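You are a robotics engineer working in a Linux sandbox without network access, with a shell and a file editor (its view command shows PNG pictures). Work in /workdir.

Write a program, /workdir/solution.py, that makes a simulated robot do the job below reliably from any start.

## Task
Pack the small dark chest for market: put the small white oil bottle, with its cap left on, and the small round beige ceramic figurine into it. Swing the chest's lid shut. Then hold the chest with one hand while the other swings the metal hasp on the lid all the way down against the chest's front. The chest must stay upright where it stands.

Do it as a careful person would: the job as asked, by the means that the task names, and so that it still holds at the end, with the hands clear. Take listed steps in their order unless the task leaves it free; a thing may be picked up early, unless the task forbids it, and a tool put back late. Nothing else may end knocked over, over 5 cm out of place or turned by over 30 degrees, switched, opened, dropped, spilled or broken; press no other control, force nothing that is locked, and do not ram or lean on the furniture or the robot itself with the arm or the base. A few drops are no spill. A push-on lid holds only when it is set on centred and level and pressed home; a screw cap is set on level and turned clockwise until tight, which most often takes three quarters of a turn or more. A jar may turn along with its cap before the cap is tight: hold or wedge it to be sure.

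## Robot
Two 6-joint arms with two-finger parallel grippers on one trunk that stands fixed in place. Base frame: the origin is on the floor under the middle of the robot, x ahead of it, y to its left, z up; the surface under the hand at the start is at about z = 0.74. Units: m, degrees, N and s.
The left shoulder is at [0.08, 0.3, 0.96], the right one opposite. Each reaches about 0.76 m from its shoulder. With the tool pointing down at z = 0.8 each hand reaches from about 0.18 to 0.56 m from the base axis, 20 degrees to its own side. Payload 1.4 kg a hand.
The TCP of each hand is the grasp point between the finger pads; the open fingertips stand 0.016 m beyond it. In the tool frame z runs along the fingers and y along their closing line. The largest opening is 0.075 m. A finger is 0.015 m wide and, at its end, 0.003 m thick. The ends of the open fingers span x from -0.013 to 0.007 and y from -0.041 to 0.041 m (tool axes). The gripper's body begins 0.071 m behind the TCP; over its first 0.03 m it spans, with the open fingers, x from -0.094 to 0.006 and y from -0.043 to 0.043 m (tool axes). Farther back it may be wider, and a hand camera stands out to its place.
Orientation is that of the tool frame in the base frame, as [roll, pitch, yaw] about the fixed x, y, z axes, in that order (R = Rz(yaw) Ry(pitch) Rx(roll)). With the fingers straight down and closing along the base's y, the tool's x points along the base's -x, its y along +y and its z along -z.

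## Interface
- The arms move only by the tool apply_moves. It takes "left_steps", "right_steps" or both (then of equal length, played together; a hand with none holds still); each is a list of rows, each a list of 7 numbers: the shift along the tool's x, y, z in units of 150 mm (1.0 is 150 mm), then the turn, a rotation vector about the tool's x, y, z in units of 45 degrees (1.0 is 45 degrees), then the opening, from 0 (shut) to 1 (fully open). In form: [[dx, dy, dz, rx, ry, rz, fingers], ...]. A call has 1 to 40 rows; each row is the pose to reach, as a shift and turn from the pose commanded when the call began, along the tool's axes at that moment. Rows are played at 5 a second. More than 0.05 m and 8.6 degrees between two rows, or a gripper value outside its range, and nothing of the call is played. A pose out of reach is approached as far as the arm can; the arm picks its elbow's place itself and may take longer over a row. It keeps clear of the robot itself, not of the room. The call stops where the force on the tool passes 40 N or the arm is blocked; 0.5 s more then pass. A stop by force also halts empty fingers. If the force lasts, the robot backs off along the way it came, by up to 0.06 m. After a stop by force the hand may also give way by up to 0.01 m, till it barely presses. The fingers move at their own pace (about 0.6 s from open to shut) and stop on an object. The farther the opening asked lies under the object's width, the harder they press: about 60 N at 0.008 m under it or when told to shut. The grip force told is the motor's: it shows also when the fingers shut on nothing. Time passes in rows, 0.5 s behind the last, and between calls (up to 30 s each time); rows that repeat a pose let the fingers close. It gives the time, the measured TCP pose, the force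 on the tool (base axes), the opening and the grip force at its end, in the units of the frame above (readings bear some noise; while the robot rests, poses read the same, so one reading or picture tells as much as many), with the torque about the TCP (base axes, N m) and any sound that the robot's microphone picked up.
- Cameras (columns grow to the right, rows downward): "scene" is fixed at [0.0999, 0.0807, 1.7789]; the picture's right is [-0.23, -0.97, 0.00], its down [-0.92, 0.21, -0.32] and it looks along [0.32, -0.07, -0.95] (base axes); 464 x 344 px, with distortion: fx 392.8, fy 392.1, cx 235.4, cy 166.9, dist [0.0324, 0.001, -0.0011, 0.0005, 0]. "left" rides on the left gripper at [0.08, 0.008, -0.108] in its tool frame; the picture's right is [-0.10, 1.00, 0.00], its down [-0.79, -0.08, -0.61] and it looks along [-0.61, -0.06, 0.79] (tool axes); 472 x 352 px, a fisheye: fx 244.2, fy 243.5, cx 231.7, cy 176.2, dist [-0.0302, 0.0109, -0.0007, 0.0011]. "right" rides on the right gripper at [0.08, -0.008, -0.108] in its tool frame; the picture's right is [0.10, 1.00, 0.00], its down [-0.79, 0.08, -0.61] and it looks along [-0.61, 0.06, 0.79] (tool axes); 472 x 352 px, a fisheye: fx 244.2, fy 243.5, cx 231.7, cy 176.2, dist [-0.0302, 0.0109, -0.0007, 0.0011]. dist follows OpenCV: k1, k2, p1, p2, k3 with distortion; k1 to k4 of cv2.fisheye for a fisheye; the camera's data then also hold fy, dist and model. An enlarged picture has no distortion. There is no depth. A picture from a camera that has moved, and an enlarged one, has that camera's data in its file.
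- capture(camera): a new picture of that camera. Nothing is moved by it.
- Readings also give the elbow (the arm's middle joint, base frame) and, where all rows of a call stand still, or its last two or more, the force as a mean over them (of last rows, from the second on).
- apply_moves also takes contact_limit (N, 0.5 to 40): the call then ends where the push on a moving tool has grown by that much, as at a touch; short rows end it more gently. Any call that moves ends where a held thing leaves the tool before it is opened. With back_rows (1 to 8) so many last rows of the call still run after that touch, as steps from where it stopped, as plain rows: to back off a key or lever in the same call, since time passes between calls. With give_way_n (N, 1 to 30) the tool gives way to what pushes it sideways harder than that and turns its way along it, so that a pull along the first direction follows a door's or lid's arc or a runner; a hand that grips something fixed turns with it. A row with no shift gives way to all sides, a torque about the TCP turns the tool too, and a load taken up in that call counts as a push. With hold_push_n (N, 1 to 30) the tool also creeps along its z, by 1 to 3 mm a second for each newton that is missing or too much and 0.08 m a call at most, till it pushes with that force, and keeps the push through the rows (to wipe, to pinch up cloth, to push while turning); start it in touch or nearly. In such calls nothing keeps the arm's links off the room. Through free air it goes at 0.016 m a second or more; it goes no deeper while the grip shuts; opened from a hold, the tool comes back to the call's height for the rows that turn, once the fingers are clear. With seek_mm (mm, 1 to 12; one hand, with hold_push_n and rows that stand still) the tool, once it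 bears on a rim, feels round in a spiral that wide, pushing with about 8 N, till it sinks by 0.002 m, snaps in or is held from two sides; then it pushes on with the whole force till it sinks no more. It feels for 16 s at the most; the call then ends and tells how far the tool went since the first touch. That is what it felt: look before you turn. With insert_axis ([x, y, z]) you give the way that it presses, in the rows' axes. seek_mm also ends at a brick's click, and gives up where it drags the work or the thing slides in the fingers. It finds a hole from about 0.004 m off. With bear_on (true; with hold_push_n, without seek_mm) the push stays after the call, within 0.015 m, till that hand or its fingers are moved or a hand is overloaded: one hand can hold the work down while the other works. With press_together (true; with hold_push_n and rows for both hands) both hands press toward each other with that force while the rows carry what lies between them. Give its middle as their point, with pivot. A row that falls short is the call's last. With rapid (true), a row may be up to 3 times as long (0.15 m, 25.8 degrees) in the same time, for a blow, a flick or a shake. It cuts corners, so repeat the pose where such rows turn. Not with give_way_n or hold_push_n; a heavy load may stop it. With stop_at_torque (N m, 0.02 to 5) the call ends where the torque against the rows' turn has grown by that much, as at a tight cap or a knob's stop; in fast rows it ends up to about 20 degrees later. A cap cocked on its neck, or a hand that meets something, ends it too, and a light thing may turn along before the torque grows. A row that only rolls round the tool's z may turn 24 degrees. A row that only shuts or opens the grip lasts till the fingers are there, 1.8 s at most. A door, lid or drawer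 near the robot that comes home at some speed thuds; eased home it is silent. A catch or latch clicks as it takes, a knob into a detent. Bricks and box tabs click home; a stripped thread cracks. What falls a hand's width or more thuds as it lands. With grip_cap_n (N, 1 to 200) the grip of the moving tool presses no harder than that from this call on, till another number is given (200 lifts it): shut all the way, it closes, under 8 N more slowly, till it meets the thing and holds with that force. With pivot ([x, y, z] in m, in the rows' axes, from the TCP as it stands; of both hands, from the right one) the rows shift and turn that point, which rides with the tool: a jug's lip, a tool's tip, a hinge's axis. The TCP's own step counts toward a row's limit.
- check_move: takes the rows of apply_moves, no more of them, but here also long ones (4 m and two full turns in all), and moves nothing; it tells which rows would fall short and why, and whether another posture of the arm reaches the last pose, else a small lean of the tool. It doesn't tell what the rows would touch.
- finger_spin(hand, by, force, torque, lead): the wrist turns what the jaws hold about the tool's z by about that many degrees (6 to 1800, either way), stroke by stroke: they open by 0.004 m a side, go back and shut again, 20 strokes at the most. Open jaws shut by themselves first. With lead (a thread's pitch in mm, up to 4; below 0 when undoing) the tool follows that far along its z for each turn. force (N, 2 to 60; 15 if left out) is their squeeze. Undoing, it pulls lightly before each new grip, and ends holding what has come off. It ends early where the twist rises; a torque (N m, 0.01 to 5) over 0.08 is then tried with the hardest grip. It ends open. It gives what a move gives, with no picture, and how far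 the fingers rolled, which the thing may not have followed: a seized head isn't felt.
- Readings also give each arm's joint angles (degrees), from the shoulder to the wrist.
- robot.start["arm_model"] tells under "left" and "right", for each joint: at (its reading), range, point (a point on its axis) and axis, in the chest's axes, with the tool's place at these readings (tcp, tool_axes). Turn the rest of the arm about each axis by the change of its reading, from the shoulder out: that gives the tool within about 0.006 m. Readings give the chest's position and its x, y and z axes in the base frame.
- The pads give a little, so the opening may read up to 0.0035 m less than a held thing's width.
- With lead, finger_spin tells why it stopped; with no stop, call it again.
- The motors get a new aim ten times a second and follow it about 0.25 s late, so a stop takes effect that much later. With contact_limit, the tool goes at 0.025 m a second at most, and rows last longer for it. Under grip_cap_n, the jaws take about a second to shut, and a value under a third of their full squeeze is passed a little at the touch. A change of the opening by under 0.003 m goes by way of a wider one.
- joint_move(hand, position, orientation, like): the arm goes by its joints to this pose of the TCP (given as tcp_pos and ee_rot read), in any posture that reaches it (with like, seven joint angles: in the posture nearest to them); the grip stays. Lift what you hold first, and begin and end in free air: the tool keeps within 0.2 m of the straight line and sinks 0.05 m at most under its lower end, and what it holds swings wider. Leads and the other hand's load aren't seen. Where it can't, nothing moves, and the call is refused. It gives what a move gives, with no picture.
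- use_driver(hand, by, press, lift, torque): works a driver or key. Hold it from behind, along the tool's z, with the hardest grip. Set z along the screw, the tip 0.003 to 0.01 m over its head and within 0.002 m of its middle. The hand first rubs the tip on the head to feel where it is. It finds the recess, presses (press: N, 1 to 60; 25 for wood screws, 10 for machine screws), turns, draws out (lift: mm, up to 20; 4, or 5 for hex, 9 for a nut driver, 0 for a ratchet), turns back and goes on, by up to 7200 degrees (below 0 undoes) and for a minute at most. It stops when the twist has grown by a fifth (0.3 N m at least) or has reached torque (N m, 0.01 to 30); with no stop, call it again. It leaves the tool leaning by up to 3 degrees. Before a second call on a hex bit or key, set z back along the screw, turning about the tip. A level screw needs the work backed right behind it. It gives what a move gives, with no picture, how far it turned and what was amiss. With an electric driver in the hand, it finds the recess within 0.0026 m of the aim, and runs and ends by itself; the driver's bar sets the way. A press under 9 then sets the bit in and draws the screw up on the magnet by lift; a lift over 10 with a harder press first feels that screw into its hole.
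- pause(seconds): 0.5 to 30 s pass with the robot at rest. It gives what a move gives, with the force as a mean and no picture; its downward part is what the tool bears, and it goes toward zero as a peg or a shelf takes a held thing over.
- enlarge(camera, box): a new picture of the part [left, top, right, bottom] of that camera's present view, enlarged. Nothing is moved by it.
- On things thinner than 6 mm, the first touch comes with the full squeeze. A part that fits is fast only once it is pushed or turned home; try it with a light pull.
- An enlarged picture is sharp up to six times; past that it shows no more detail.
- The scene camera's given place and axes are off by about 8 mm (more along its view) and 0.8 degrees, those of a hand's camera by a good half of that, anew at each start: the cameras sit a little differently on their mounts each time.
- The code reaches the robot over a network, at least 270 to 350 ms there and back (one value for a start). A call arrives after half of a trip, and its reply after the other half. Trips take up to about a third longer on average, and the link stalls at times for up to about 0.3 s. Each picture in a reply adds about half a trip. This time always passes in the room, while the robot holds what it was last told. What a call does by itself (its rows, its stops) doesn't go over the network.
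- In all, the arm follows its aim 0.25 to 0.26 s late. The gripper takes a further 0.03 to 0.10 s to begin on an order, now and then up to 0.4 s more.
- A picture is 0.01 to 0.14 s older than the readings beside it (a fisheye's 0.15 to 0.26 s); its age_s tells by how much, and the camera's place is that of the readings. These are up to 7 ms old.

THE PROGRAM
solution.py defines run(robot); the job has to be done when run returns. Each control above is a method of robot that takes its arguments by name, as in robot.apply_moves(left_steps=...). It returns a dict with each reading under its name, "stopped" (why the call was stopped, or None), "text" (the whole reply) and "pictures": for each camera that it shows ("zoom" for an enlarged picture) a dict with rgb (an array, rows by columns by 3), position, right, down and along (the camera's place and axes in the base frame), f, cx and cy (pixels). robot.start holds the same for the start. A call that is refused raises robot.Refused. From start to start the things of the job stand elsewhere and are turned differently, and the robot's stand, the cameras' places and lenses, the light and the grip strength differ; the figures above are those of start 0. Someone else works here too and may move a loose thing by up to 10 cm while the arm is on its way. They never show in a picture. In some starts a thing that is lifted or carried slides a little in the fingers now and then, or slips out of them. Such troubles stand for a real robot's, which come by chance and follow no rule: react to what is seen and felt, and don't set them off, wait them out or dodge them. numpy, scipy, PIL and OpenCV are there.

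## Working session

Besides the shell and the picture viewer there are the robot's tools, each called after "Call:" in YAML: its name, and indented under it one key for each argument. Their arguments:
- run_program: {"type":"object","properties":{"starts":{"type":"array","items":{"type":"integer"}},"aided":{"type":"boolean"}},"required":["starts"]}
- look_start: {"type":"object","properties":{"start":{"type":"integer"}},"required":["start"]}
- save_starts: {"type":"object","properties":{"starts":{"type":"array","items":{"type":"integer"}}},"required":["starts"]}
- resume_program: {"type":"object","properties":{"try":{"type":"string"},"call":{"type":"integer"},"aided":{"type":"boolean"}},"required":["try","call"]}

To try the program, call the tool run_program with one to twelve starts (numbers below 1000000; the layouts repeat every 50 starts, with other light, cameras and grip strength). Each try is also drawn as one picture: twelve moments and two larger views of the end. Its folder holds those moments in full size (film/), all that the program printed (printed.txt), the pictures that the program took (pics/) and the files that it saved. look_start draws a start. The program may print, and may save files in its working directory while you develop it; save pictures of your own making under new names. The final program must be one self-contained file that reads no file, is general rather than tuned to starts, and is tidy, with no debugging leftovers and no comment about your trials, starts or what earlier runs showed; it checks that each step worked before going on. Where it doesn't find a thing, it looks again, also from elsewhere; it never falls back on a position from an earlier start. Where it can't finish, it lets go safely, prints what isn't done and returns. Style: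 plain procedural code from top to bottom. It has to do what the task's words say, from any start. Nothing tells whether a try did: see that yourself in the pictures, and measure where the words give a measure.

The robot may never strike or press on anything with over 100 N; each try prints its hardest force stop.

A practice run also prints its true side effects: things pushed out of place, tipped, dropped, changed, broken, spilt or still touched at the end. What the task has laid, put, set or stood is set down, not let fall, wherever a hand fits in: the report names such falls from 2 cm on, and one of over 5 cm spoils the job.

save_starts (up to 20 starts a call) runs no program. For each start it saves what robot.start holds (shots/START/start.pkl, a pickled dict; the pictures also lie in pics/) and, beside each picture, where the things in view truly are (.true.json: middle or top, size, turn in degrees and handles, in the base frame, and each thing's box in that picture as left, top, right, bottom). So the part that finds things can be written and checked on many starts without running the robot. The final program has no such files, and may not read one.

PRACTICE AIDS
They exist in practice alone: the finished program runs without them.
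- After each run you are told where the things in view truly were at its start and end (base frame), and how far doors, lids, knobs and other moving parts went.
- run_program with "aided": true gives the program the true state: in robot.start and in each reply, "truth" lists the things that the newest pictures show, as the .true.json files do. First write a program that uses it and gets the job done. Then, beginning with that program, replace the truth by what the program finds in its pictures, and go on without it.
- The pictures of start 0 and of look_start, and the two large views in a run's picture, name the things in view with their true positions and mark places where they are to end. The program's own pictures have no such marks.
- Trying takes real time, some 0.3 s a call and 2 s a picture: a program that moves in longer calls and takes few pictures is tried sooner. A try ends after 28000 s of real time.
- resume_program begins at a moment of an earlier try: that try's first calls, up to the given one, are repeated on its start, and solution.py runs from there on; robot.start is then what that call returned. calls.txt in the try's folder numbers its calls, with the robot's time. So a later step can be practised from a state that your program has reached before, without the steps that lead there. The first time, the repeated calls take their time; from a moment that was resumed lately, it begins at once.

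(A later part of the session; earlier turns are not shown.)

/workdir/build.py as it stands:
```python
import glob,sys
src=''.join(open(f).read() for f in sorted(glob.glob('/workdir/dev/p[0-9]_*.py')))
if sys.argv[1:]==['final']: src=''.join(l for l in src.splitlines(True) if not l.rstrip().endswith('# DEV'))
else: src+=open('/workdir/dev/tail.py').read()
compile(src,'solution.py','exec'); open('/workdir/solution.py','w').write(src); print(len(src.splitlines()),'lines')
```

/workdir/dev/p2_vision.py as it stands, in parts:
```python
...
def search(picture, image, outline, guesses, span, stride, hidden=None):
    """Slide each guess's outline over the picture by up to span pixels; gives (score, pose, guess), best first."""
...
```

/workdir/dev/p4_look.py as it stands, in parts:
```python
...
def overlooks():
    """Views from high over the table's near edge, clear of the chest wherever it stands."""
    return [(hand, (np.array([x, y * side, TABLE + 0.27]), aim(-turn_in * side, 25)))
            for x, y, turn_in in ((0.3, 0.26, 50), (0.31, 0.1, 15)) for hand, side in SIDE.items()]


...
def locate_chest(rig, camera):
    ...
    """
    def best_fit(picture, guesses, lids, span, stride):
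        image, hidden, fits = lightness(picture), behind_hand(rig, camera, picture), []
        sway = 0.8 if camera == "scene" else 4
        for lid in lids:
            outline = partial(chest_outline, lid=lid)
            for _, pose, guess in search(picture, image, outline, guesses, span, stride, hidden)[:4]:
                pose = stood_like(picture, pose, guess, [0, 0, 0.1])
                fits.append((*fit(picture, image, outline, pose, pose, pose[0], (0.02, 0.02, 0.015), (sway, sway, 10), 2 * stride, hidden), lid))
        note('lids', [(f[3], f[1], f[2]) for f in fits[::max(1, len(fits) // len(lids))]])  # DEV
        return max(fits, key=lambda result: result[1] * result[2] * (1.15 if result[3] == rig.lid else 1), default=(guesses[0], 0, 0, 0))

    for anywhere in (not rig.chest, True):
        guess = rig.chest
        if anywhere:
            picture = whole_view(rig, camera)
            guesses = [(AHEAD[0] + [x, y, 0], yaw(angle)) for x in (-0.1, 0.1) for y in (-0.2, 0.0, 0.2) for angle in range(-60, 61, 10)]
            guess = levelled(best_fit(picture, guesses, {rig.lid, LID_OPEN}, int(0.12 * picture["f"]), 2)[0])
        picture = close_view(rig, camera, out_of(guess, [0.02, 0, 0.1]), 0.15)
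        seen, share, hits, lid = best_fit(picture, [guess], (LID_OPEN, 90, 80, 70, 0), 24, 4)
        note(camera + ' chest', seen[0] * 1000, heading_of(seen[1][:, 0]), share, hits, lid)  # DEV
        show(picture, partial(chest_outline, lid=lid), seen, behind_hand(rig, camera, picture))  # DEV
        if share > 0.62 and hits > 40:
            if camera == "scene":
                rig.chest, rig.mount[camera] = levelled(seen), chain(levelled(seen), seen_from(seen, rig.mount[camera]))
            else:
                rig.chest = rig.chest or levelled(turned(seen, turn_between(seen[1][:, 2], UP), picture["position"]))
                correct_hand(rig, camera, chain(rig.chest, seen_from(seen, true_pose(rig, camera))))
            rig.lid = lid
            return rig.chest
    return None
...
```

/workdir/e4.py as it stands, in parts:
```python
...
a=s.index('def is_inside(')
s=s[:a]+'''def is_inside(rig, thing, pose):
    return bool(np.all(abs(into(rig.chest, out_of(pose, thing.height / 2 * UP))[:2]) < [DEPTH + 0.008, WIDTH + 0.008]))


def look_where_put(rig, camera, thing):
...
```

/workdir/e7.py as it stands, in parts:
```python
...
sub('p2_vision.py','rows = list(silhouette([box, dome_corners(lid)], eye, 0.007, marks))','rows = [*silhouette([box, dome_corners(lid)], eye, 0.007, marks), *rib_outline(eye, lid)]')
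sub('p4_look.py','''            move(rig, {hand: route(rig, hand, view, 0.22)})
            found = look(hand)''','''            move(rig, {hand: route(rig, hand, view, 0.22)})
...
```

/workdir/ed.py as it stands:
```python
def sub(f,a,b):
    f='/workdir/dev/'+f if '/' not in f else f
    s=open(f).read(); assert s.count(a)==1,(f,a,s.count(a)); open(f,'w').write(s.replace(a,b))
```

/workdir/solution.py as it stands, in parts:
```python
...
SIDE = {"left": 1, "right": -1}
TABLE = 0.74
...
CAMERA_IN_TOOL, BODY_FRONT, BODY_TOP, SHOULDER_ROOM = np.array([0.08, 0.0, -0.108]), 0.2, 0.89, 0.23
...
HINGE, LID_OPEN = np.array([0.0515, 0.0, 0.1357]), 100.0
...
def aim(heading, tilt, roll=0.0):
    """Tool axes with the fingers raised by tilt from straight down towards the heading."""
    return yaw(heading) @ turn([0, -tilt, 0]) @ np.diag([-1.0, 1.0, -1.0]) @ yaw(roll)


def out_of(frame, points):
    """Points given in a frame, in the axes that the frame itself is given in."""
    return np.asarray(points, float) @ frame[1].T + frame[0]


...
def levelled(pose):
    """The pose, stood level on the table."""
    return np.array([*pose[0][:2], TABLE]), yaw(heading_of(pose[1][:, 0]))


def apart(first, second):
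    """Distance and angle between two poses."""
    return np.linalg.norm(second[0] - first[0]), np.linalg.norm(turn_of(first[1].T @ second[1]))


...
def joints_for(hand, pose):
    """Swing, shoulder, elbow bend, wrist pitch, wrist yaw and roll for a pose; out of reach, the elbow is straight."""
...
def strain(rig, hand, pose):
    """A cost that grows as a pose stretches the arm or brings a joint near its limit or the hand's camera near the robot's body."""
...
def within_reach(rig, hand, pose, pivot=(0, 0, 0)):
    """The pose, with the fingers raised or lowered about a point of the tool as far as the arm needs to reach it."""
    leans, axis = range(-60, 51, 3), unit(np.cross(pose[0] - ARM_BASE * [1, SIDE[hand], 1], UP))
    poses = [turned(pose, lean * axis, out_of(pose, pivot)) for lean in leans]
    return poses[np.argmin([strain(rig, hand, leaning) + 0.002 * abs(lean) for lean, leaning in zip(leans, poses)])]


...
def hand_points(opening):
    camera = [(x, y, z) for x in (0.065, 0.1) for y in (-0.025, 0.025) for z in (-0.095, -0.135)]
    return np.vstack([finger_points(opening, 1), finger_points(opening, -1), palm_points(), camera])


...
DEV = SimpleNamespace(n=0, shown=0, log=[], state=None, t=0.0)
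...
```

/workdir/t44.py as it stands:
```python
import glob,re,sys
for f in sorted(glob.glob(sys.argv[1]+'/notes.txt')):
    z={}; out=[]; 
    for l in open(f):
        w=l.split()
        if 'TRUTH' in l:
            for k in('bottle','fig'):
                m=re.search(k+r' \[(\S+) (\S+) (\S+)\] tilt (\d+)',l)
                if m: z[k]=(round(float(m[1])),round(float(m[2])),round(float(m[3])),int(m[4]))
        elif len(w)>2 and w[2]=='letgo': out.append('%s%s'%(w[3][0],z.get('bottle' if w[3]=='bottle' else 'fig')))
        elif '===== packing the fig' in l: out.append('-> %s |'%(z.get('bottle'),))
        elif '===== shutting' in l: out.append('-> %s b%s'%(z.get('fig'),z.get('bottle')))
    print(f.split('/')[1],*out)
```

View /workdir/m.png

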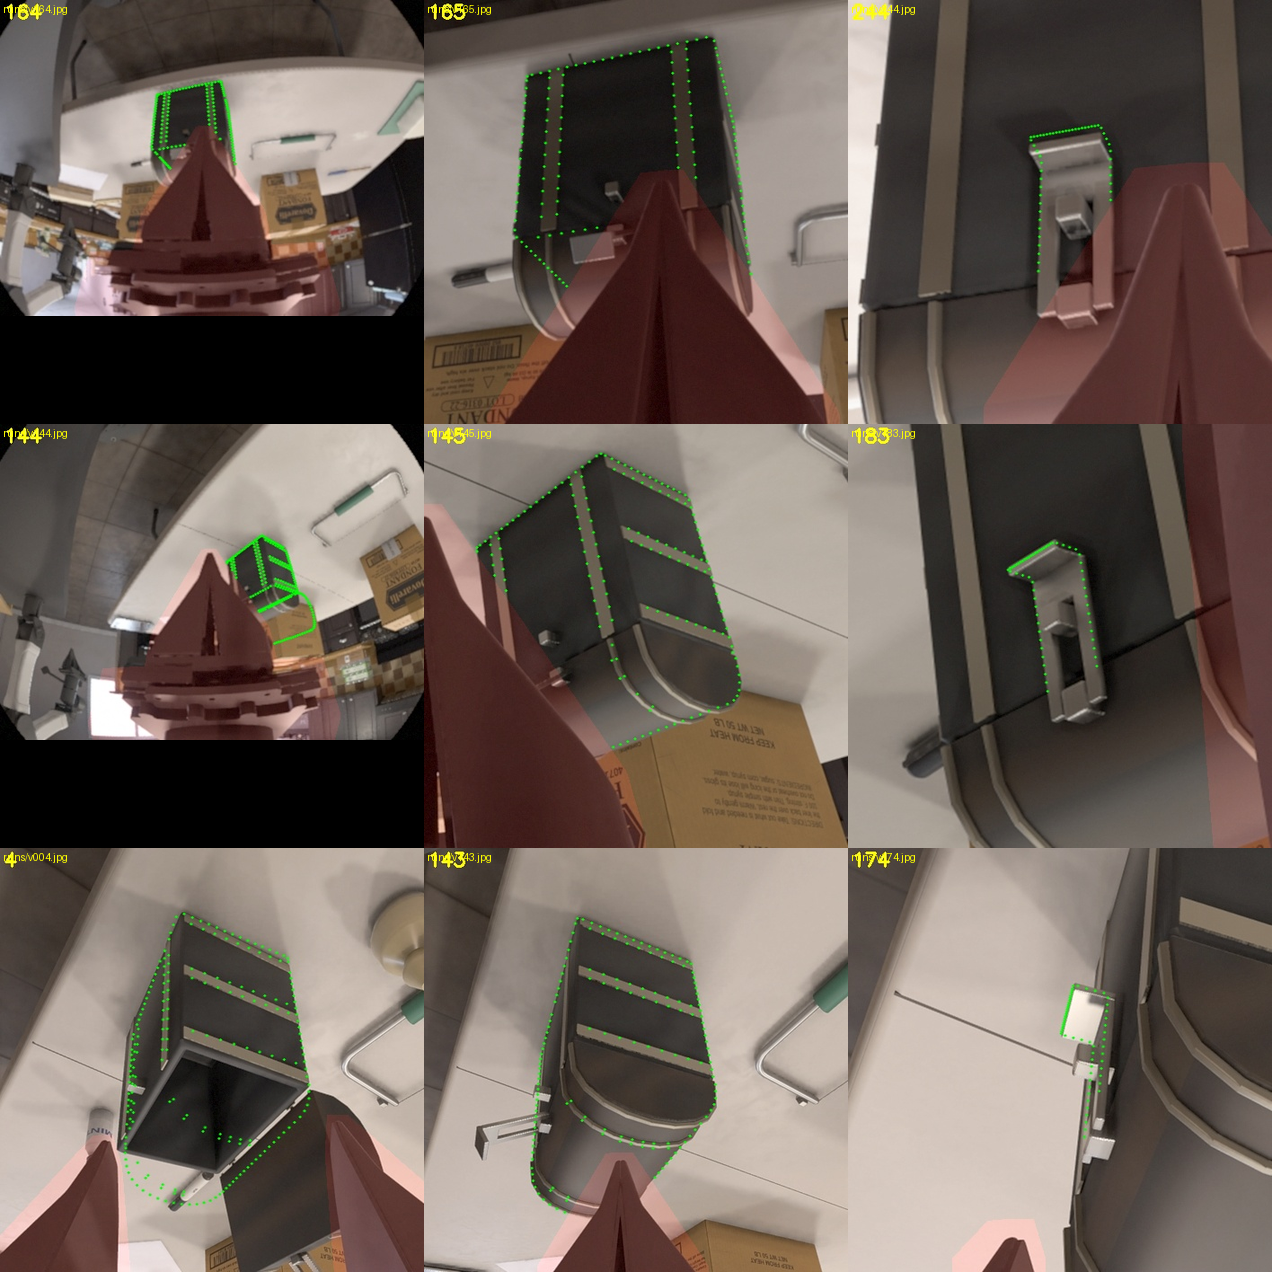

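```bash
cd /workdir && cat > e8.py <<'E'
from ed import sub
sub('p4_look.py','''(np.array([x, y * side, TABLE + 0.27]), aim(-turn_in * side, 25)))
            for x, y, turn_in in ((0.3, 0.26, 50), (0.31, 0.1, 15))''','''(np.array([x, y * side, TABLE + 0.31]), aim(-turn_in * side, 38)))
            for x, y, turn_in in ((0.32, 0.24, 48), (0.33, 0.08, 15))''')
sub('p4_look.py','    def best_fit(picture, guesses, lids, span, stride):','    def ranked_fits(picture, guesses, lids, span, stride):')
sub('p4_look.py','''        return max(fits, key=lambda result: result[1] * result[2] * (1.15 if result[3] == rig.lid else 1), default=(guesses[0], 0, 0, 0))
''','''        return sorted(fits, key=lambda result: -result[1] * result[2] * (1.15 if result[3] == rig.lid else 1)) + [(guesses[0], 0, 0, 0)]
''')
sub('p4_look.py','''levelled(best_fit(picture, guesses, {rig.lid, LID_OPEN}, int(0.12 * picture["f"]), 2)[0])''','''levelled(ranked_fits(picture, guesses, {rig.lid, LID_OPEN}, int(0.12 * picture["f"]), 2)[0][0])''')
sub('p4_look.py','''        seen, share, hits, lid = best_fit(picture, [guess], (LID_OPEN, 90, 80, 70, 0), 24, 4)
''','''        (seen, share, hits, lid), *others = ranked_fits(picture, [guess], (LID_OPEN, 90, 80, 70, 0), 24, 4)
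        lid_is_clear = all(share * hits > 1.15 * other[1] * other[2] for other in others if bool(other[3]) != bool(lid))
''')
sub('p4_look.py','if share > 0.62 and hits > 40:','if share > 0.62 and hits > 40 and lid_is_clear:')
E
python3 e8.py; python3 - <<'E'
import sys; sys.path.insert(0,'/workdir')
from v1 import *
rig=SimpleNamespace(drift={h:(np.zeros(3),np.eye(3)) for h in SIDE})
for h,v in overlooks()[::2]:
    w=within_reach(rig,h,v); print(h,joints_for(h,w).round(),strain(rig,h,w),apart(v,w),out_of(w,CAMERA_IN_TOOL), out_of(w,hand_points(.075)).max(0),out_of(w,hand_points(.075)).min(0))
E
python3 build.py && cat >> solution.py <<'E'
_locate = locate_chest
def locate_chest(rig, camera): return None if camera == 'scene' else _locate(rig, camera)
E
```

```text
left [ -3. -19.  94.  76. -26.  39.] 0.0020045860600848937 (np.float64(0.0), np.float64(0.0)) [0.23332597 0.33626126 1.08585224] [0.39384611 0.37705484 1.23863221] [0.19307885 0.16759283 1.03369786]
left [-45.  -5.  84.  66.  18. -24.] 0.0003555963069473863 (np.float64(0.0), np.float64(0.0)) [0.20488141 0.11352543 1.08585224] [0.38654287 0.15273837 1.23863221] [0.16713128 0.00970999 1.03369786]
1451 lines
```

Call:
run_program:
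  starts: [206,162]
  aided: true

```text
start 206: the program ran to its end; ended at 463 s after 166 calls; force stops 0; side effects: none; picture: runs/051_start206/film.png
truly, at the start (base frame, m): cream hen figurine middle [0.628, 0.117, 0.777], turned -89.0 degrees; small dark chest middle [0.431, 0.038, 0.807], turned -132.0 degrees; small oil bottle middle [0.384, -0.086, 0.781], turned -135.0 degrees; chest lid middle [0.493, -0.019, 0.922], turned to 100.0 degrees (shut 0.0, open 100.0); chest hasp middle [0.509, -0.034, 1.0], turned to 120.0 degrees (shut 0.0, open 120.0); marker pen middle [0.453, -0.296, 0.749], turned -127.0 degrees; lid middle [0.384, -0.086, 0.818], turned -135.0 degrees; opened carton front flap middle [0.569, -0.545, 0.985], turned to -0.0 degrees (shut 0.0, open 150.0); opened carton left flap middle [0.636, -0.521, 0.989], turned to -0.0 degrees (shut 0.0, open 150.0); opened fondant carton middle [0.643, -0.612, 0.863], turned -132.0 degrees; top wax paper sheet middle [0.227, -0.641, 0.741]; opened carton right flap middle [0.6, -0.66, 0.989], turned to -0.0 degrees (shut 0.0, open 150.0)
truly, at the end (base frame, m): small dark chest middle [0.432, 0.04, 0.807], turned -133.0 degrees; chest lid middle [0.436, 0.036, 0.896], turned to -0.0 degrees (shut 0.0, open 100.0); chest hasp middle [0.395, 0.074, 0.854], turned to -0.0 degrees (shut 0.0, open 120.0); top wax paper sheet middle [0.227, -0.641, 0.741]; middle wax paper sheet middle [0.225, -0.642, 0.741]; bottom wax paper sheet middle [0.223, -0.643, 0.74]; yellow-ended wooden block middle [0.21, -0.807, 0.797], turned -180.0 degrees; kitchen scale middle [-0.067, -0.548, 0.749], turned -135.0 degrees; opened carton front flap middle [0.569, -0.545, 0.985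], turned to -0.0 degrees (shut 0.0, open 150.0); plain wooden block middle [0.202, -0.82, 0.759], turned 178.0 degrees; marker pen middle [0.453, -0.296, 0.749], turned -127.0 degrees; opened carton right flap middle [0.6, -0.66, 0.989], turned to -0.0 degrees (shut 0.0, open 150.0); opened carton left flap middle [0.636, -0.521, 0.989], turned to -0.0 degrees (shut 0.0, open 150.0)
truly, parts that move: chest lid turns from 0 (shut) to 100 (open) degrees: 100 at the start, -0 to 100 on the way, -0 at the end; chest hasp turns from 0 (shut) to 120 (open) degrees: 120 at the start, -0 to 120 on the way, -0 at the end; opened carton front flap turns from 0 (shut) to 150 (open) degrees: -0 at the start, -0 to -0 on the way, -0 at the end; opened carton left flap turns from 0 (shut) to 150 (open) degrees: -0 at the start, -0 to -0 on the way, -0 at the end; opened carton right flap turns from 0 (shut) to 150 (open) degrees: -0 at the start, -0 to -0 on the way, -0 at the end
Done.

start 162: the program ran to its end; ended at 482 s after 173 calls; force stops 0; side effects: none; picture: runs/051_start162/film.png
truly, at the start (base frame, m): cream hen figurine middle [0.499, 0.188, 0.777], turned 166.0 degrees; small dark chest middle [0.516, -0.09, 0.807], turned -90.0 degrees; small oil bottle middle [0.482, -0.26, 0.781], turned -90.0 degrees; chest lid middle [0.6, -0.09, 0.922], turned to 100.0 degrees (shut 0.0, open 100.0); chest hasp middle [0.622, -0.09, 1.0], turned to 120.0 degrees (shut 0.0, open 120.0); lid middle [0.482, -0.26, 0.818], turned -90.0 degrees; wire bow middle [0.698, 0.25, 0.75], turned -90.0 degrees; marker pen middle [0.68, -0.36, 0.749], turned -82.0 degrees; front end fondant slice middle [0.46, 0.685, 0.784], turned -90.0 degrees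; second fondant slice middle [0.5, 0.685, 0.784], turned -90.0 degrees; third fondant slice middle [0.54, 0.685, 0.784], turned -90.0 degrees; green plastic board middle [0.54, 0.685, 0.746], turned -90.0 degrees; rear end fondant slice middle [0.58, 0.685, 0.784], turned -90.0 degrees
truly, at the end (base frame, m): small dark chest middle [0.514, -0.091, 0.807], turned -92.0 degrees; chest lid middle [0.52, -0.092, 0.896], turned to -0.0 degrees (shut 0.0, open 100.0); chest hasp middle [0.465, -0.089, 0.854], turned to -0.0 degrees (shut 0.0, open 120.0); green plastic board middle [0.54, 0.685, 0.746], turned -90.0 degrees; kitchen scale middle [0.49, -0.785, 0.749], turned -90.0 degrees
truly, parts that move: chest lid turns from 0 (shut) to 100 (open) degrees: 100 at the start, -0 to 100 on the way, -0 at the end; chest hasp turns from 0 (shut) to 120 (open) degrees: 120 at the start, -0 to 120 on the way, -0 at the end; opened carton front flap turns from 0 (shut) to 150 (open) degrees: -0 at the start, -0 to -0 on the way, -0 at the end; opened carton left flap turns from 0 (shut) to 150 (open) degrees: -0 at the start, -0 to -0 on the way, -0 at the end; opened carton right flap turns from 0 (shut) to 150 (open) degrees: -0 at the start, -0 to -0 on the way, -0 at the end
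Done.
```

```bash
cd /workdir && for d in runs/051*; do grep -E "^[0-9]+ t[0-9]+ ((scene|left|right) chest|hasp|!!!!!)" $d/notes.txt | awk '{ print $3,$(NF-2),$(NF-1),$NF }' | tr '\n' ';'; echo; done; for d in runs/042_start139 runs/042_start112 runs/049_start125; do echo == $d; grep -B4 -A3 "left the tool" $d/notes.txt | grep -E "gripped|TRUTH|SOUND|STOP" | cut -c1-190; grep -E "set down|SOUND" $d/notes.txt | cut -c1-150; done; python3 t44.py 'runs/042*'; python3 t44.py 'runs/051*'
```

```text
left 0.707 203 100;left 0.695 202 100;left 0.689 202 100;left 0.684 201 100;left 0.696 202 100;left 0.695 206 100;left 0.729 146 0;left 0.717 147 0;left 0.708 143 0;hasp 2.5 2.6] 2.62;
left 0.904 220 100;left 0.88 200 100;left 0.902 203 100;left 0.908 203 100;left 0.92 200 100;left 0.895 189 100;left 0.76 147 0;left 0.756 147 0;left 0.78 150 0;hasp 3.4 3.3] 3.41;
== runs/042_start139
56 t123 gripped 0.0254 [35.2 0.2 47.8] [-0.663 -0.000 -0.749]
57 t125       TRUTH fig [-95.0 197.0 60.0] tilt 3
59 t128 STOP stopped in row 7 (left hand): the held thing left the tool; the commanded pose is now the measured one
59 t128       TRUTH fig [-9.0 166.0 22.0] tilt 103
81 t172 set down 0.157 [536.4 312.6 770.0] [-0.031 -0.978 -0.208] [-1.6 57.9 54.5 68.2 -24.9 91.5]
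107 t233 set down 0.0201 [527.7 272.4 748.0] [0.345 0.138 0.928] [-2.1 34.1 118.0 -33.5 -0.5 0.3]
== runs/042_start112
61 t134 gripped 0.0251 [41.3 -0.4 43.4] [-0.760 0.012 -0.650]
62 t136       TRUTH fig [-27.0 272.0 46.0] tilt 2
64 t141 STOP stopped in row 8 (right hand): the held thing left the tool; the commanded pose is now the measured one
64 t141       TRUTH fig [-9.0 251.0 37.0] tilt 0
81 t189       TRUTH fig [-10.0 252.0 38.0] tilt 0
81 t189 gripped 0.0253 [40.2 -0.4 42.3] [-0.757 0.011 -0.653]
82 t192 STOP stopped in row 6 (right hand): the held thing left the tool; the commanded pose is now the measured one
82 t192       TRUTH fig [-16.0 244.0 37.0] tilt 0
== runs/049_start125
110 t244       TRUTH fig [-2.0 157.7 38.0] tilt 0
110 t244 gripped 0.0254 [35.0 0.2 48.9] [-0.650 0.011 -0.760]
111 t247 STOP stopped in row 6 (left hand): the held thing left the tool; the commanded pose is now the measured one
111 t247       TRUTH fig [-10.8 155.0 37.0] tilt 0
042_start106 b(1, -24, 49, 2) -> (1, -26, 48, 0) | f(3, 19, 56, 7) -> (-7, 18, 44, 0) b(2, -26, 48, 0)
042_start108 b(-1, -30, 56, 1) -> (1, -28, 48, 0) | f(7, 20, 53, 7) -> (5, 19, 44, 0) b(1, -28, 48, 0)
042_start110 b(20, -32, 57, 1) -> (20, -30, 48, 0) | f(4, 15, 53, 3) -> (9, 15, 44, 0) b(20, -30, 48, 0)
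042_start112 b(20, -33, 56, 1) -> (19, -32, 48, 0) | f(8, 11, 53, 6) -> (2, 9, 44, 0) b(19, -32, 48, 0)
042_start125
042_start126 b(2, -34, 49, 1) -> (2, -34, 48, 0) | f(8, 16, 50, 3) -> (14, 15, 44, 0) b(2, -34, 48, 0)
042_start136 b(-2, -29, 49, 2) -> (-3, -29, 48, 0) | f(7, 21, 56, 4) -> (4, 22, 44, 0) b(-2, -29, 48, 0)
042_start139 b(13, -38, 55, 2) -> (13, -40, 48, 0) | f(9, 213, 21, 107) f(18, 214, 43, 23) f(7, 12, 51, 4) -> (8, 13, 44, 0) b(13, -40, 48, 0)
051_start162 b(15, -32, 58, 2) -> (14, -32, 48, 0) | f(16, 18, 59, 11) -> (15, 18, 44, 0) b(14, -32, 48, 0)
051_start206 b(0, -26, 49, 5) -> (2, -32, 48, 0) | f(6, 17, 54, 5) -> (2, 15, 44, 0) b(3, -31, 48, 0)
```

```bash
cd /workdir && python3 - <<'E'
import glob,re
n=0;tot={'bottle':0,'figurine':0}
for f in sorted(glob.glob('runs/0[2-5]*/notes.txt')):
    if '/041' in f or '/040' in f: continue
    L=open(f,errors='ignore').read().splitlines(); n+=1; thing=None; g=None
    for l in L:
        m=re.search(r'plan grip (\w+) (\w+)',l)
        if m: thing=m[1]; hand=m[2]
        if ' gripped ' in l and thing: g=l; tot[thing]+=1
        if 'STOP' in l and 'left the tool' in l or 'slipped' in l: print(f.split('/')[1],thing,hand,g[:75] if g else '', '|',l[:45])
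print(n,tot)
E
```

```text
022_start36 figurine left 94 t266 gripped 0.0255 [34.0 0.5 48.3] [-0.653 -0.002 -0.758] | 97 t273 STOP stopped in row 9 (left hand): th
022_start36 figurine left 146 t405 gripped 0.0252 [32.7 -0.9 51.4] [-0.607 0.002 -0.795] | 149 t412 STOP stopped in row 11 (left hand): 
022_start36 figurine left 168 t458 gripped 0.025 [-59.1 -1.8 12.2] [0.996 -0.017 -0.091] | 171 t464 STOP stopped in row 8 (left hand): t
036_start39 figurine left 71 t156 gripped 0.0255 [34.6 -0.1 49.4] [-0.650 0.009 -0.760] | 74 t163 STOP stopped in row 10 (left hand): t
042_start112 figurine right 61 t134 gripped 0.0251 [41.3 -0.4 43.4] [-0.760 0.012 -0.650] | 64 t141 STOP stopped in row 8 (right hand): t
042_start112 figurine right 81 t189 gripped 0.0253 [40.2 -0.4 42.3] [-0.757 0.011 -0.653] | 82 t192 STOP stopped in row 6 (right hand): t
042_start139 figurine left 56 t123 gripped 0.0254 [35.2 0.2 47.8] [-0.663 -0.000 -0.749] | 59 t128 STOP stopped in row 7 (left hand): th
049_start125 figurine left 110 t244 gripped 0.0254 [35.0 0.2 48.9] [-0.650 0.011 -0.760] | 111 t247 STOP stopped in row 6 (left hand): t
85 {'bottle': 74, 'figurine': 83}
```

```bash
cd /workdir && for d in runs/042_start112 runs/042_start139 runs/049_start125 runs/036_start39; do echo == $d; grep -E " held | gripped |STOP|letgo" $d/notes.txt | cut -c1-95; done; python3 - <<'E'
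import glob,re,numpy as np
for th in('bottle','figurine'):
  A=[]
  for f in sorted(glob.glob('runs/0[3-5]*/notes.txt')):
    if '/041' in f or '/040' in f: continue
    thing=None
    for l in open(f,errors='ignore'):
        m=re.search(r'plan grip (\w+)',l)
        if m: thing=m[1]
        m=re.search(r' held \[(.*?)\] \[(.*?)\] (\S+)',l)
        if m and thing==th: A.append((np.array(m[1].split(),float)@np.array(m[2].split(),float)*-1,float(m[3])*1000))
  A=np.array(A); print(th,len(A),'slide down pct',np.percentile(A[:,0],[0,5,25,50,75,95,100]).round(1),'opening',np.percentile(A[:,1],[0,5,50,95,100]).round(1))
E
```

```text
== runs/042_start112
20 t47 gripped 0.0228 [51.3 0.6 59.7] [-0.706 -0.008 -0.708]
22 t49 held [-2.8 0.9 0.5] [-0.673 -0.015 -0.740] 0.0228
27 t58 held [0.632 -0.119 0.342] [-0.688 -0.011 -0.725] 0.0228
38 t75 letgo bottle
61 t134 gripped 0.0251 [41.3 -0.4 43.4] [-0.760 0.012 -0.650]
63 t136 held [2.9 0.6 1.1] [-0.761 0.008 -0.649] 0.0251
64 t141 STOP stopped in row 8 (right hand): the held thing left the tool; the commanded pose is
64 t141 !!!!! packing the figurine a move ended early: stopped in row 8 (right hand): the held 
81 t189 gripped 0.0253 [40.2 -0.4 42.3] [-0.757 0.011 -0.653]
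82 t192 STOP stopped in row 6 (right hand): the held thing left the tool; the commanded pose is
82 t192 !!!!! packing the figurine a move ended early: stopped in row 6 (right hand): the held 
99 t242 gripped 0.0254 [36.6 0.2 45.0] [-0.715 0.003 -0.700]
101 t244 held [0.984 0.762 0.356] [-0.704 0.001 -0.710] 0.0253
108 t257 held [1.8 -0.2 -2.1] [-0.733 0.001 -0.680] 0.0253
126 t282 letgo figurine
== runs/042_start139
20 t48 gripped 0.023 [51.5 1.3 59.2] [-0.709 -0.021 -0.704]
22 t50 held [-6.1 -1.1 -0.4] [-0.686 -0.009 -0.728] 0.023
27 t59 held [0.232 0.287 -0.720] [-0.674 -0.009 -0.739] 0.023
38 t77 letgo bottle
56 t123 gripped 0.0254 [35.2 0.2 47.8] [-0.663 -0.000 -0.749]
58 t125 held [2.4 -0.4 -0.7] [-0.656 0.003 -0.754] 0.0252
59 t128 STOP stopped in row 7 (left hand): the held thing left the tool; the commanded pose is 
59 t128 !!!!! packing the figurine a move ended early: stopped in row 7 (left hand): the held t
76 t163 gripped 0.0251 [38.8 -0.1 -33.4] [-0.752 -0.002 0.660]
78 t165 held [7.8 -0.9 1.3] [-0.782 0.007 0.624] 0.0251
81 t172 held [0.253 -0.005 0.424] [-0.799 0.019 0.601] 0.0251
86 t182 letgo figurine
102 t222 gripped 0.0251 [53.6 -4.0 14.8] [-0.996 0.022 -0.084]
104 t224 held [0.7 -5.9 -2.6] [-0.991 0.128 -0.041] 0.0251
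107 t233 held [-2.7 -2.4 7.1] [-0.977 0.154 -0.146] 0.025
112 t244 letgo figurine
130 t289 gripped 0.0252 [34.9 0.3 49.1] [-0.662 0.005 -0.749]
132 t291 held [0.147 0.212 0.918] [-0.642 0.002 -0.767] 0.0252
140 t305 held [2.4 -3.9 0.8] [-0.622 0.062 -0.781] 0.025
157 t328 letgo figurine
== runs/049_start125
22 t55 gripped 0.0226 [52.4 -0.2 59.0] [-0.714 0.003 -0.700]
24 t58 held [-2.8 -0.2 1.5] [-0.696 0.009 -0.718] 0.0226
29 t68 held [0.852 0.158 -0.011] [-0.700 0.005 -0.714] 0.0226
46 t92 letgo bottle
110 t244 gripped 0.0254 [35.0 0.2 48.9] [-0.650 0.011 -0.760]
111 t247 STOP stopped in row 6 (left hand): the held thing left the tool; the commanded pose is
111 t247 !!!!! packing the figurine a move ended early: stopped in row 6 (left hand): the held 
126 t291 gripped 0.0254 [35.6 0.3 48.9] [-0.648 -0.005 -0.762]
128 t293 held [-0.341 -0.249 -0.411] [-0.647 0.003 -0.763] 0.0254
134 t304 held [1.022 0.118 -1.729] [-0.654 0.001 -0.757] 0.0254
148 t325 letgo figurine
== runs/036_start39
20 t46 gripped 0.0226 [51.7 1.2 59.8] [-0.706 -0.009 -0.708]
22 t49 held [-4.3 -0.8 0.4] [-0.688 0.000 -0.726] 0.0226
27 t59 held [6.1 -0.4 4.4] [-0.688 0.011 -0.725] 0.0227
41 t80 letgo bottle
71 t156 gripped 0.0255 [34.6 -0.1 49.4] [-0.650 0.009 -0.760]
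73 t158 held [0.824 0.534 -0.478] [-0.645 0.001 -0.764] 0.0255
74 t163 STOP stopped in row 10 (left hand): the held thing left the tool; the commanded pose is
74 t163 !!!!! packing the figurine a move ended early: stopped in row 10 (left hand): the held 
bottle 83 slide down pct [-4.5 -2.9 -0.9 -0.4  0.   2.5 12.4] opening [22.3 22.5 22.8 23.2 23.4]
figurine 89 slide down pct [-2.  -1.6 -0.8  0.2  1.1  2.6  5.3] opening [24.6 24.9 25.2 25.6 25.6]
```

```bash
cd /workdir && cp -r dev dev_051 && python3 build.py final && python3 - <<'E'
import ast,re,collections
src=open('solution.py').read(); t=ast.parse(src)
names=collections.Counter(n.id for n in ast.walk(t) if isinstance(n,ast.Name) and isinstance(n.ctx,ast.Load))
for n in t.body:
    if isinstance(n,(ast.FunctionDef,ast.ClassDef)) and not names[n.name]: print('unused',n.name)
    if isinstance(n,ast.Assign):
        for x in ast.walk(n.targets[0]):
            if isinstance(x,ast.Name) and not names[x.id]: print('unused const',x.id)
    if isinstance(n,ast.FunctionDef):
        loads={x.id for x in ast.walk(n) if isinstance(x,ast.Name) and isinstance(x.ctx,ast.Load)}
        st={x.id for x in ast.walk(n) if isinstance(x,ast.Name) and isinstance(x.ctx,ast.Store)}|{a.arg for a in n.args.args}
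        if st-loads-{'_'}: print(n.name,'unused local',st-loads-{'_'})
print([ (i+1,len(l)) for i,l in enumerate(src.splitlines()) if len(l)>140])
print(re.findall(r'\b(?:note|show|halt|DEV|truth)\b\(?',src))
E
sed -n '/^def look_around/,/^def sight_chest/p' solution.py; sed -n '/^def look_for/,/^# ------/p' solution.py
```

```text
1355 lines
hasp_outline unused local {'eye'}
swinging_hasp unused local {'side'}
pressing_hasp unused local {'side'}
unused run
[(525, 143), (565, 141), (725, 145), (830, 156), (961, 152), (994, 146), (1039, 144), (1120, 149)]
['show', 'show', 'show']
def look_around(rig, look, views):
    """What look finds with the scene camera or, while it gives None, with a hand's camera from one of these (hand, pose) views."""
    found = look("scene")
    for hand, view in views:
        view = within_reach(rig, hand, view)
        if found is None and strain(rig, hand, view) < 0.5:
            move(rig, {hand: route(rig, hand, view, 0.22)})
            if rig.chest:
                sight_chest(rig, hand)
            found = look(hand)
            rest(rig, hand)
    return found


def overlooks():
    """Views from high over the table's near edge, clear of the chest wherever it stands."""
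    return [(hand, (np.array([x, y * side, TABLE + 0.31]), aim(-turn_in * side, 38)))
            for x, y, turn_in in ((0.32, 0.24, 48), (0.33, 0.08, 15)) for hand, side in SIDE.items()]


def correct_hand(rig, hand, tool):
    """Note that the hand truly is at this pose."""
    read = read_pose(rig.reading, hand)
    rig.drift[hand] = tool[0] - read[0], read[1].T @ tool[1]


def locate_chest(rig, camera):
    """Locate the chest and its lid with one camera: near where it was last seen, else anywhere ahead. Gives None if that fails.

    The chest stands level on the table, so how far it seems not to is put down to the camera's mount or the hand's readings.
    """
    def ranked_fits(picture, guesses, lids, span, stride):
        image, hidden, fits = lightness(picture), behind_hand(rig, camera, picture), []
        sway = 0.8 if camera == "scene" else 4
        for lid in lids:
            outline = partial(chest_outline, lid=lid)
            for _, pose, guess in search(picture, image, outline, guesses, span, stride, hidden)[:4]:
                pose = stood_like(picture, pose, guess, [0, 0, 0.1])
                fits.append((*fit(picture, image, outline, pose, pose, pose[0], (0.02, 0.02, 0.015), (sway, sway, 10), 2 * stride, hidden), lid))
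        return sorted(fits, key=lambda result: -result[1] * result[2] * (1.15 if result[3] == rig.lid else 1)) + [(guesses[0], 0, 0, 0)]

    for anywhere in (not rig.chest, True):
        guess = rig.chest
        if anywhere:
            picture = whole_view(rig, camera)
            guesses = [(AHEAD[0] + [x, y, 0], yaw(angle)) for x in (-0.1, 0.1) for y in (-0.2, 0.0, 0.2) for angle in range(-60, 61, 10)]
            guess = levelled(ranked_fits(picture, guesses, {rig.lid, LID_OPEN}, int(0.12 * picture["f"]), 2)[0][0])
        picture = close_view(rig, camera, out_of(guess, [0.02, 0, 0.1]), 0.15)
        (seen, share, hits, lid), *others = ranked_fits(picture, [guess], (LID_OPEN, 90, 80, 70, 0), 24, 4)
        lid_is_clear = all(share * hits > 1.15 * other[1] * other[2] for other in others if bool(other[3]) != bool(lid))
        if share > 0.62 and hits > 40 and lid_is_clear:
            if camera == "scene":
                rig.chest, rig.mount[camera] = levelled(seen), chain(levelled(seen), seen_from(seen, rig.mount[camera]))
            else:
                rig.chest = rig.chest or levelled(turned(seen, turn_between(seen[1][:, 2], UP), picture["position"]))
                correct_hand(rig, camera, chain(rig.chest, seen_from(seen, true_pose(rig, camera))))
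            rig.lid = lid
            return rig.chest
    return None


def find_chest(rig):
    if not look_around(rig, partial(locate_chest, rig), overlooks()):
        raise Setback("the chest is not to be seen")


def hasp_looks_down(rig, camera):
    """Whether no other angle of the hasp fits a camera's picture better than flat against the front; None if it cannot tell."""
    if not locate_chest(rig, camera):
        return None
    picture = close_view(rig, camera, out_of(rig.chest, [-DEPTH - 0.01, 0, 0.125]), 0.06)
    behind, _, above = into(rig.chest, picture["position"]) - [-DEPTH, 0, RIM]
    if behind > 0.2 * above:
        return None
    image, hidden, angles = lightness(picture), behind_hand(rig, camera, picture), np.arange(0, HASP_OPEN + 1, 1.5)
    poses = [chain(rig.chest, hasp_frame(rig.lid, angle)) for angle in angles]
    found = [search(picture, np.dstack([image, -image]), hasp_outline, [pose], 2, 2, hidden) for pose in poses]
    scores = np.array([best[0][0] if best else 0.0 for best in found])
    return rig.lid == 0 and scores[angles < HASP_DOWN].max() > scores.max() - 0.3


def sight_chest(rig, hand):
def look_for(rig, camera, thing):
    """The thing's pose on the table as one camera sees it, or None."""
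    picture = whole_view(rig, camera)
    distance, opening = np.linalg.norm(into(rig.chest, picture["position"]) - thing.mark[1] * UP), through_opening(rig, picture)
    checked = 0
    for pixel in spots(unlike(picture, thing), thing.mark[0] * picture["f"] / distance):
        guesses = resting_poses(thing, lambda height: at_height(picture, sight_line(picture, pixel), TABLE + height))
        on_table = 0.2 < guesses[0][0][0] < 0.8 and apart(guesses[0], rig.chest)[0] < 0.45
        if on_table and not is_inside(rig, thing, guesses[0]) and not opening[pixel[1], pixel[0]] and checked < 6:
            checked += 1
            pose = sight_thing(rig, camera, thing, guesses, 0.02, 0.012, (1, 1, 8), least_share=SURE_SHARE)
            if pose and not is_inside(rig, thing, pose):
                return at_rest(thing, shifted(pose, -above_table(thing, pose)))
    return None


def find_thing(rig, thing):
    """Look for the thing with the scene camera, then with the hands' cameras from a few places; once lifted, it may be in the chest."""
    was_put_in = thing.name in rig.seen and is_inside(rig, *rig.seen[thing.name])

    def look(camera):
        pose = look_for(rig, camera, thing)
        return look_inside(rig, camera, thing) if pose is None and thing.name in rig.lifted else pose

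    views = [(hand, chain(rig.chest, (np.array([x, y * side, 0.22]), aim(-turn_in * side, 0))))
             for x, y, turn_in in ((-0.01, 0.0, 80), (-0.1, 0.17, 0), (0.0, 0.26, 0)) for hand, side in SIDE.items()]
    pose = look_around(rig, partial(look_where_put, rig, thing=thing), views[:2]) if was_put_in else None
    pose = pose or look_around(rig, look, views)
    if pose:
        rig.seen[thing.name] = thing, pose
        rig.first_seen.setdefault(thing.name, pose[0])
    elif was_put_in:
        print(f"the {thing.name} was let go in the chest and is nowhere outside it, but the walls hide it")
    else:
        raise Setback(f"the {thing.name} is not to be seen")
    return rig.seen[thing.name][1]


# ---------------------------------------------------------------- choosing grips and places
```

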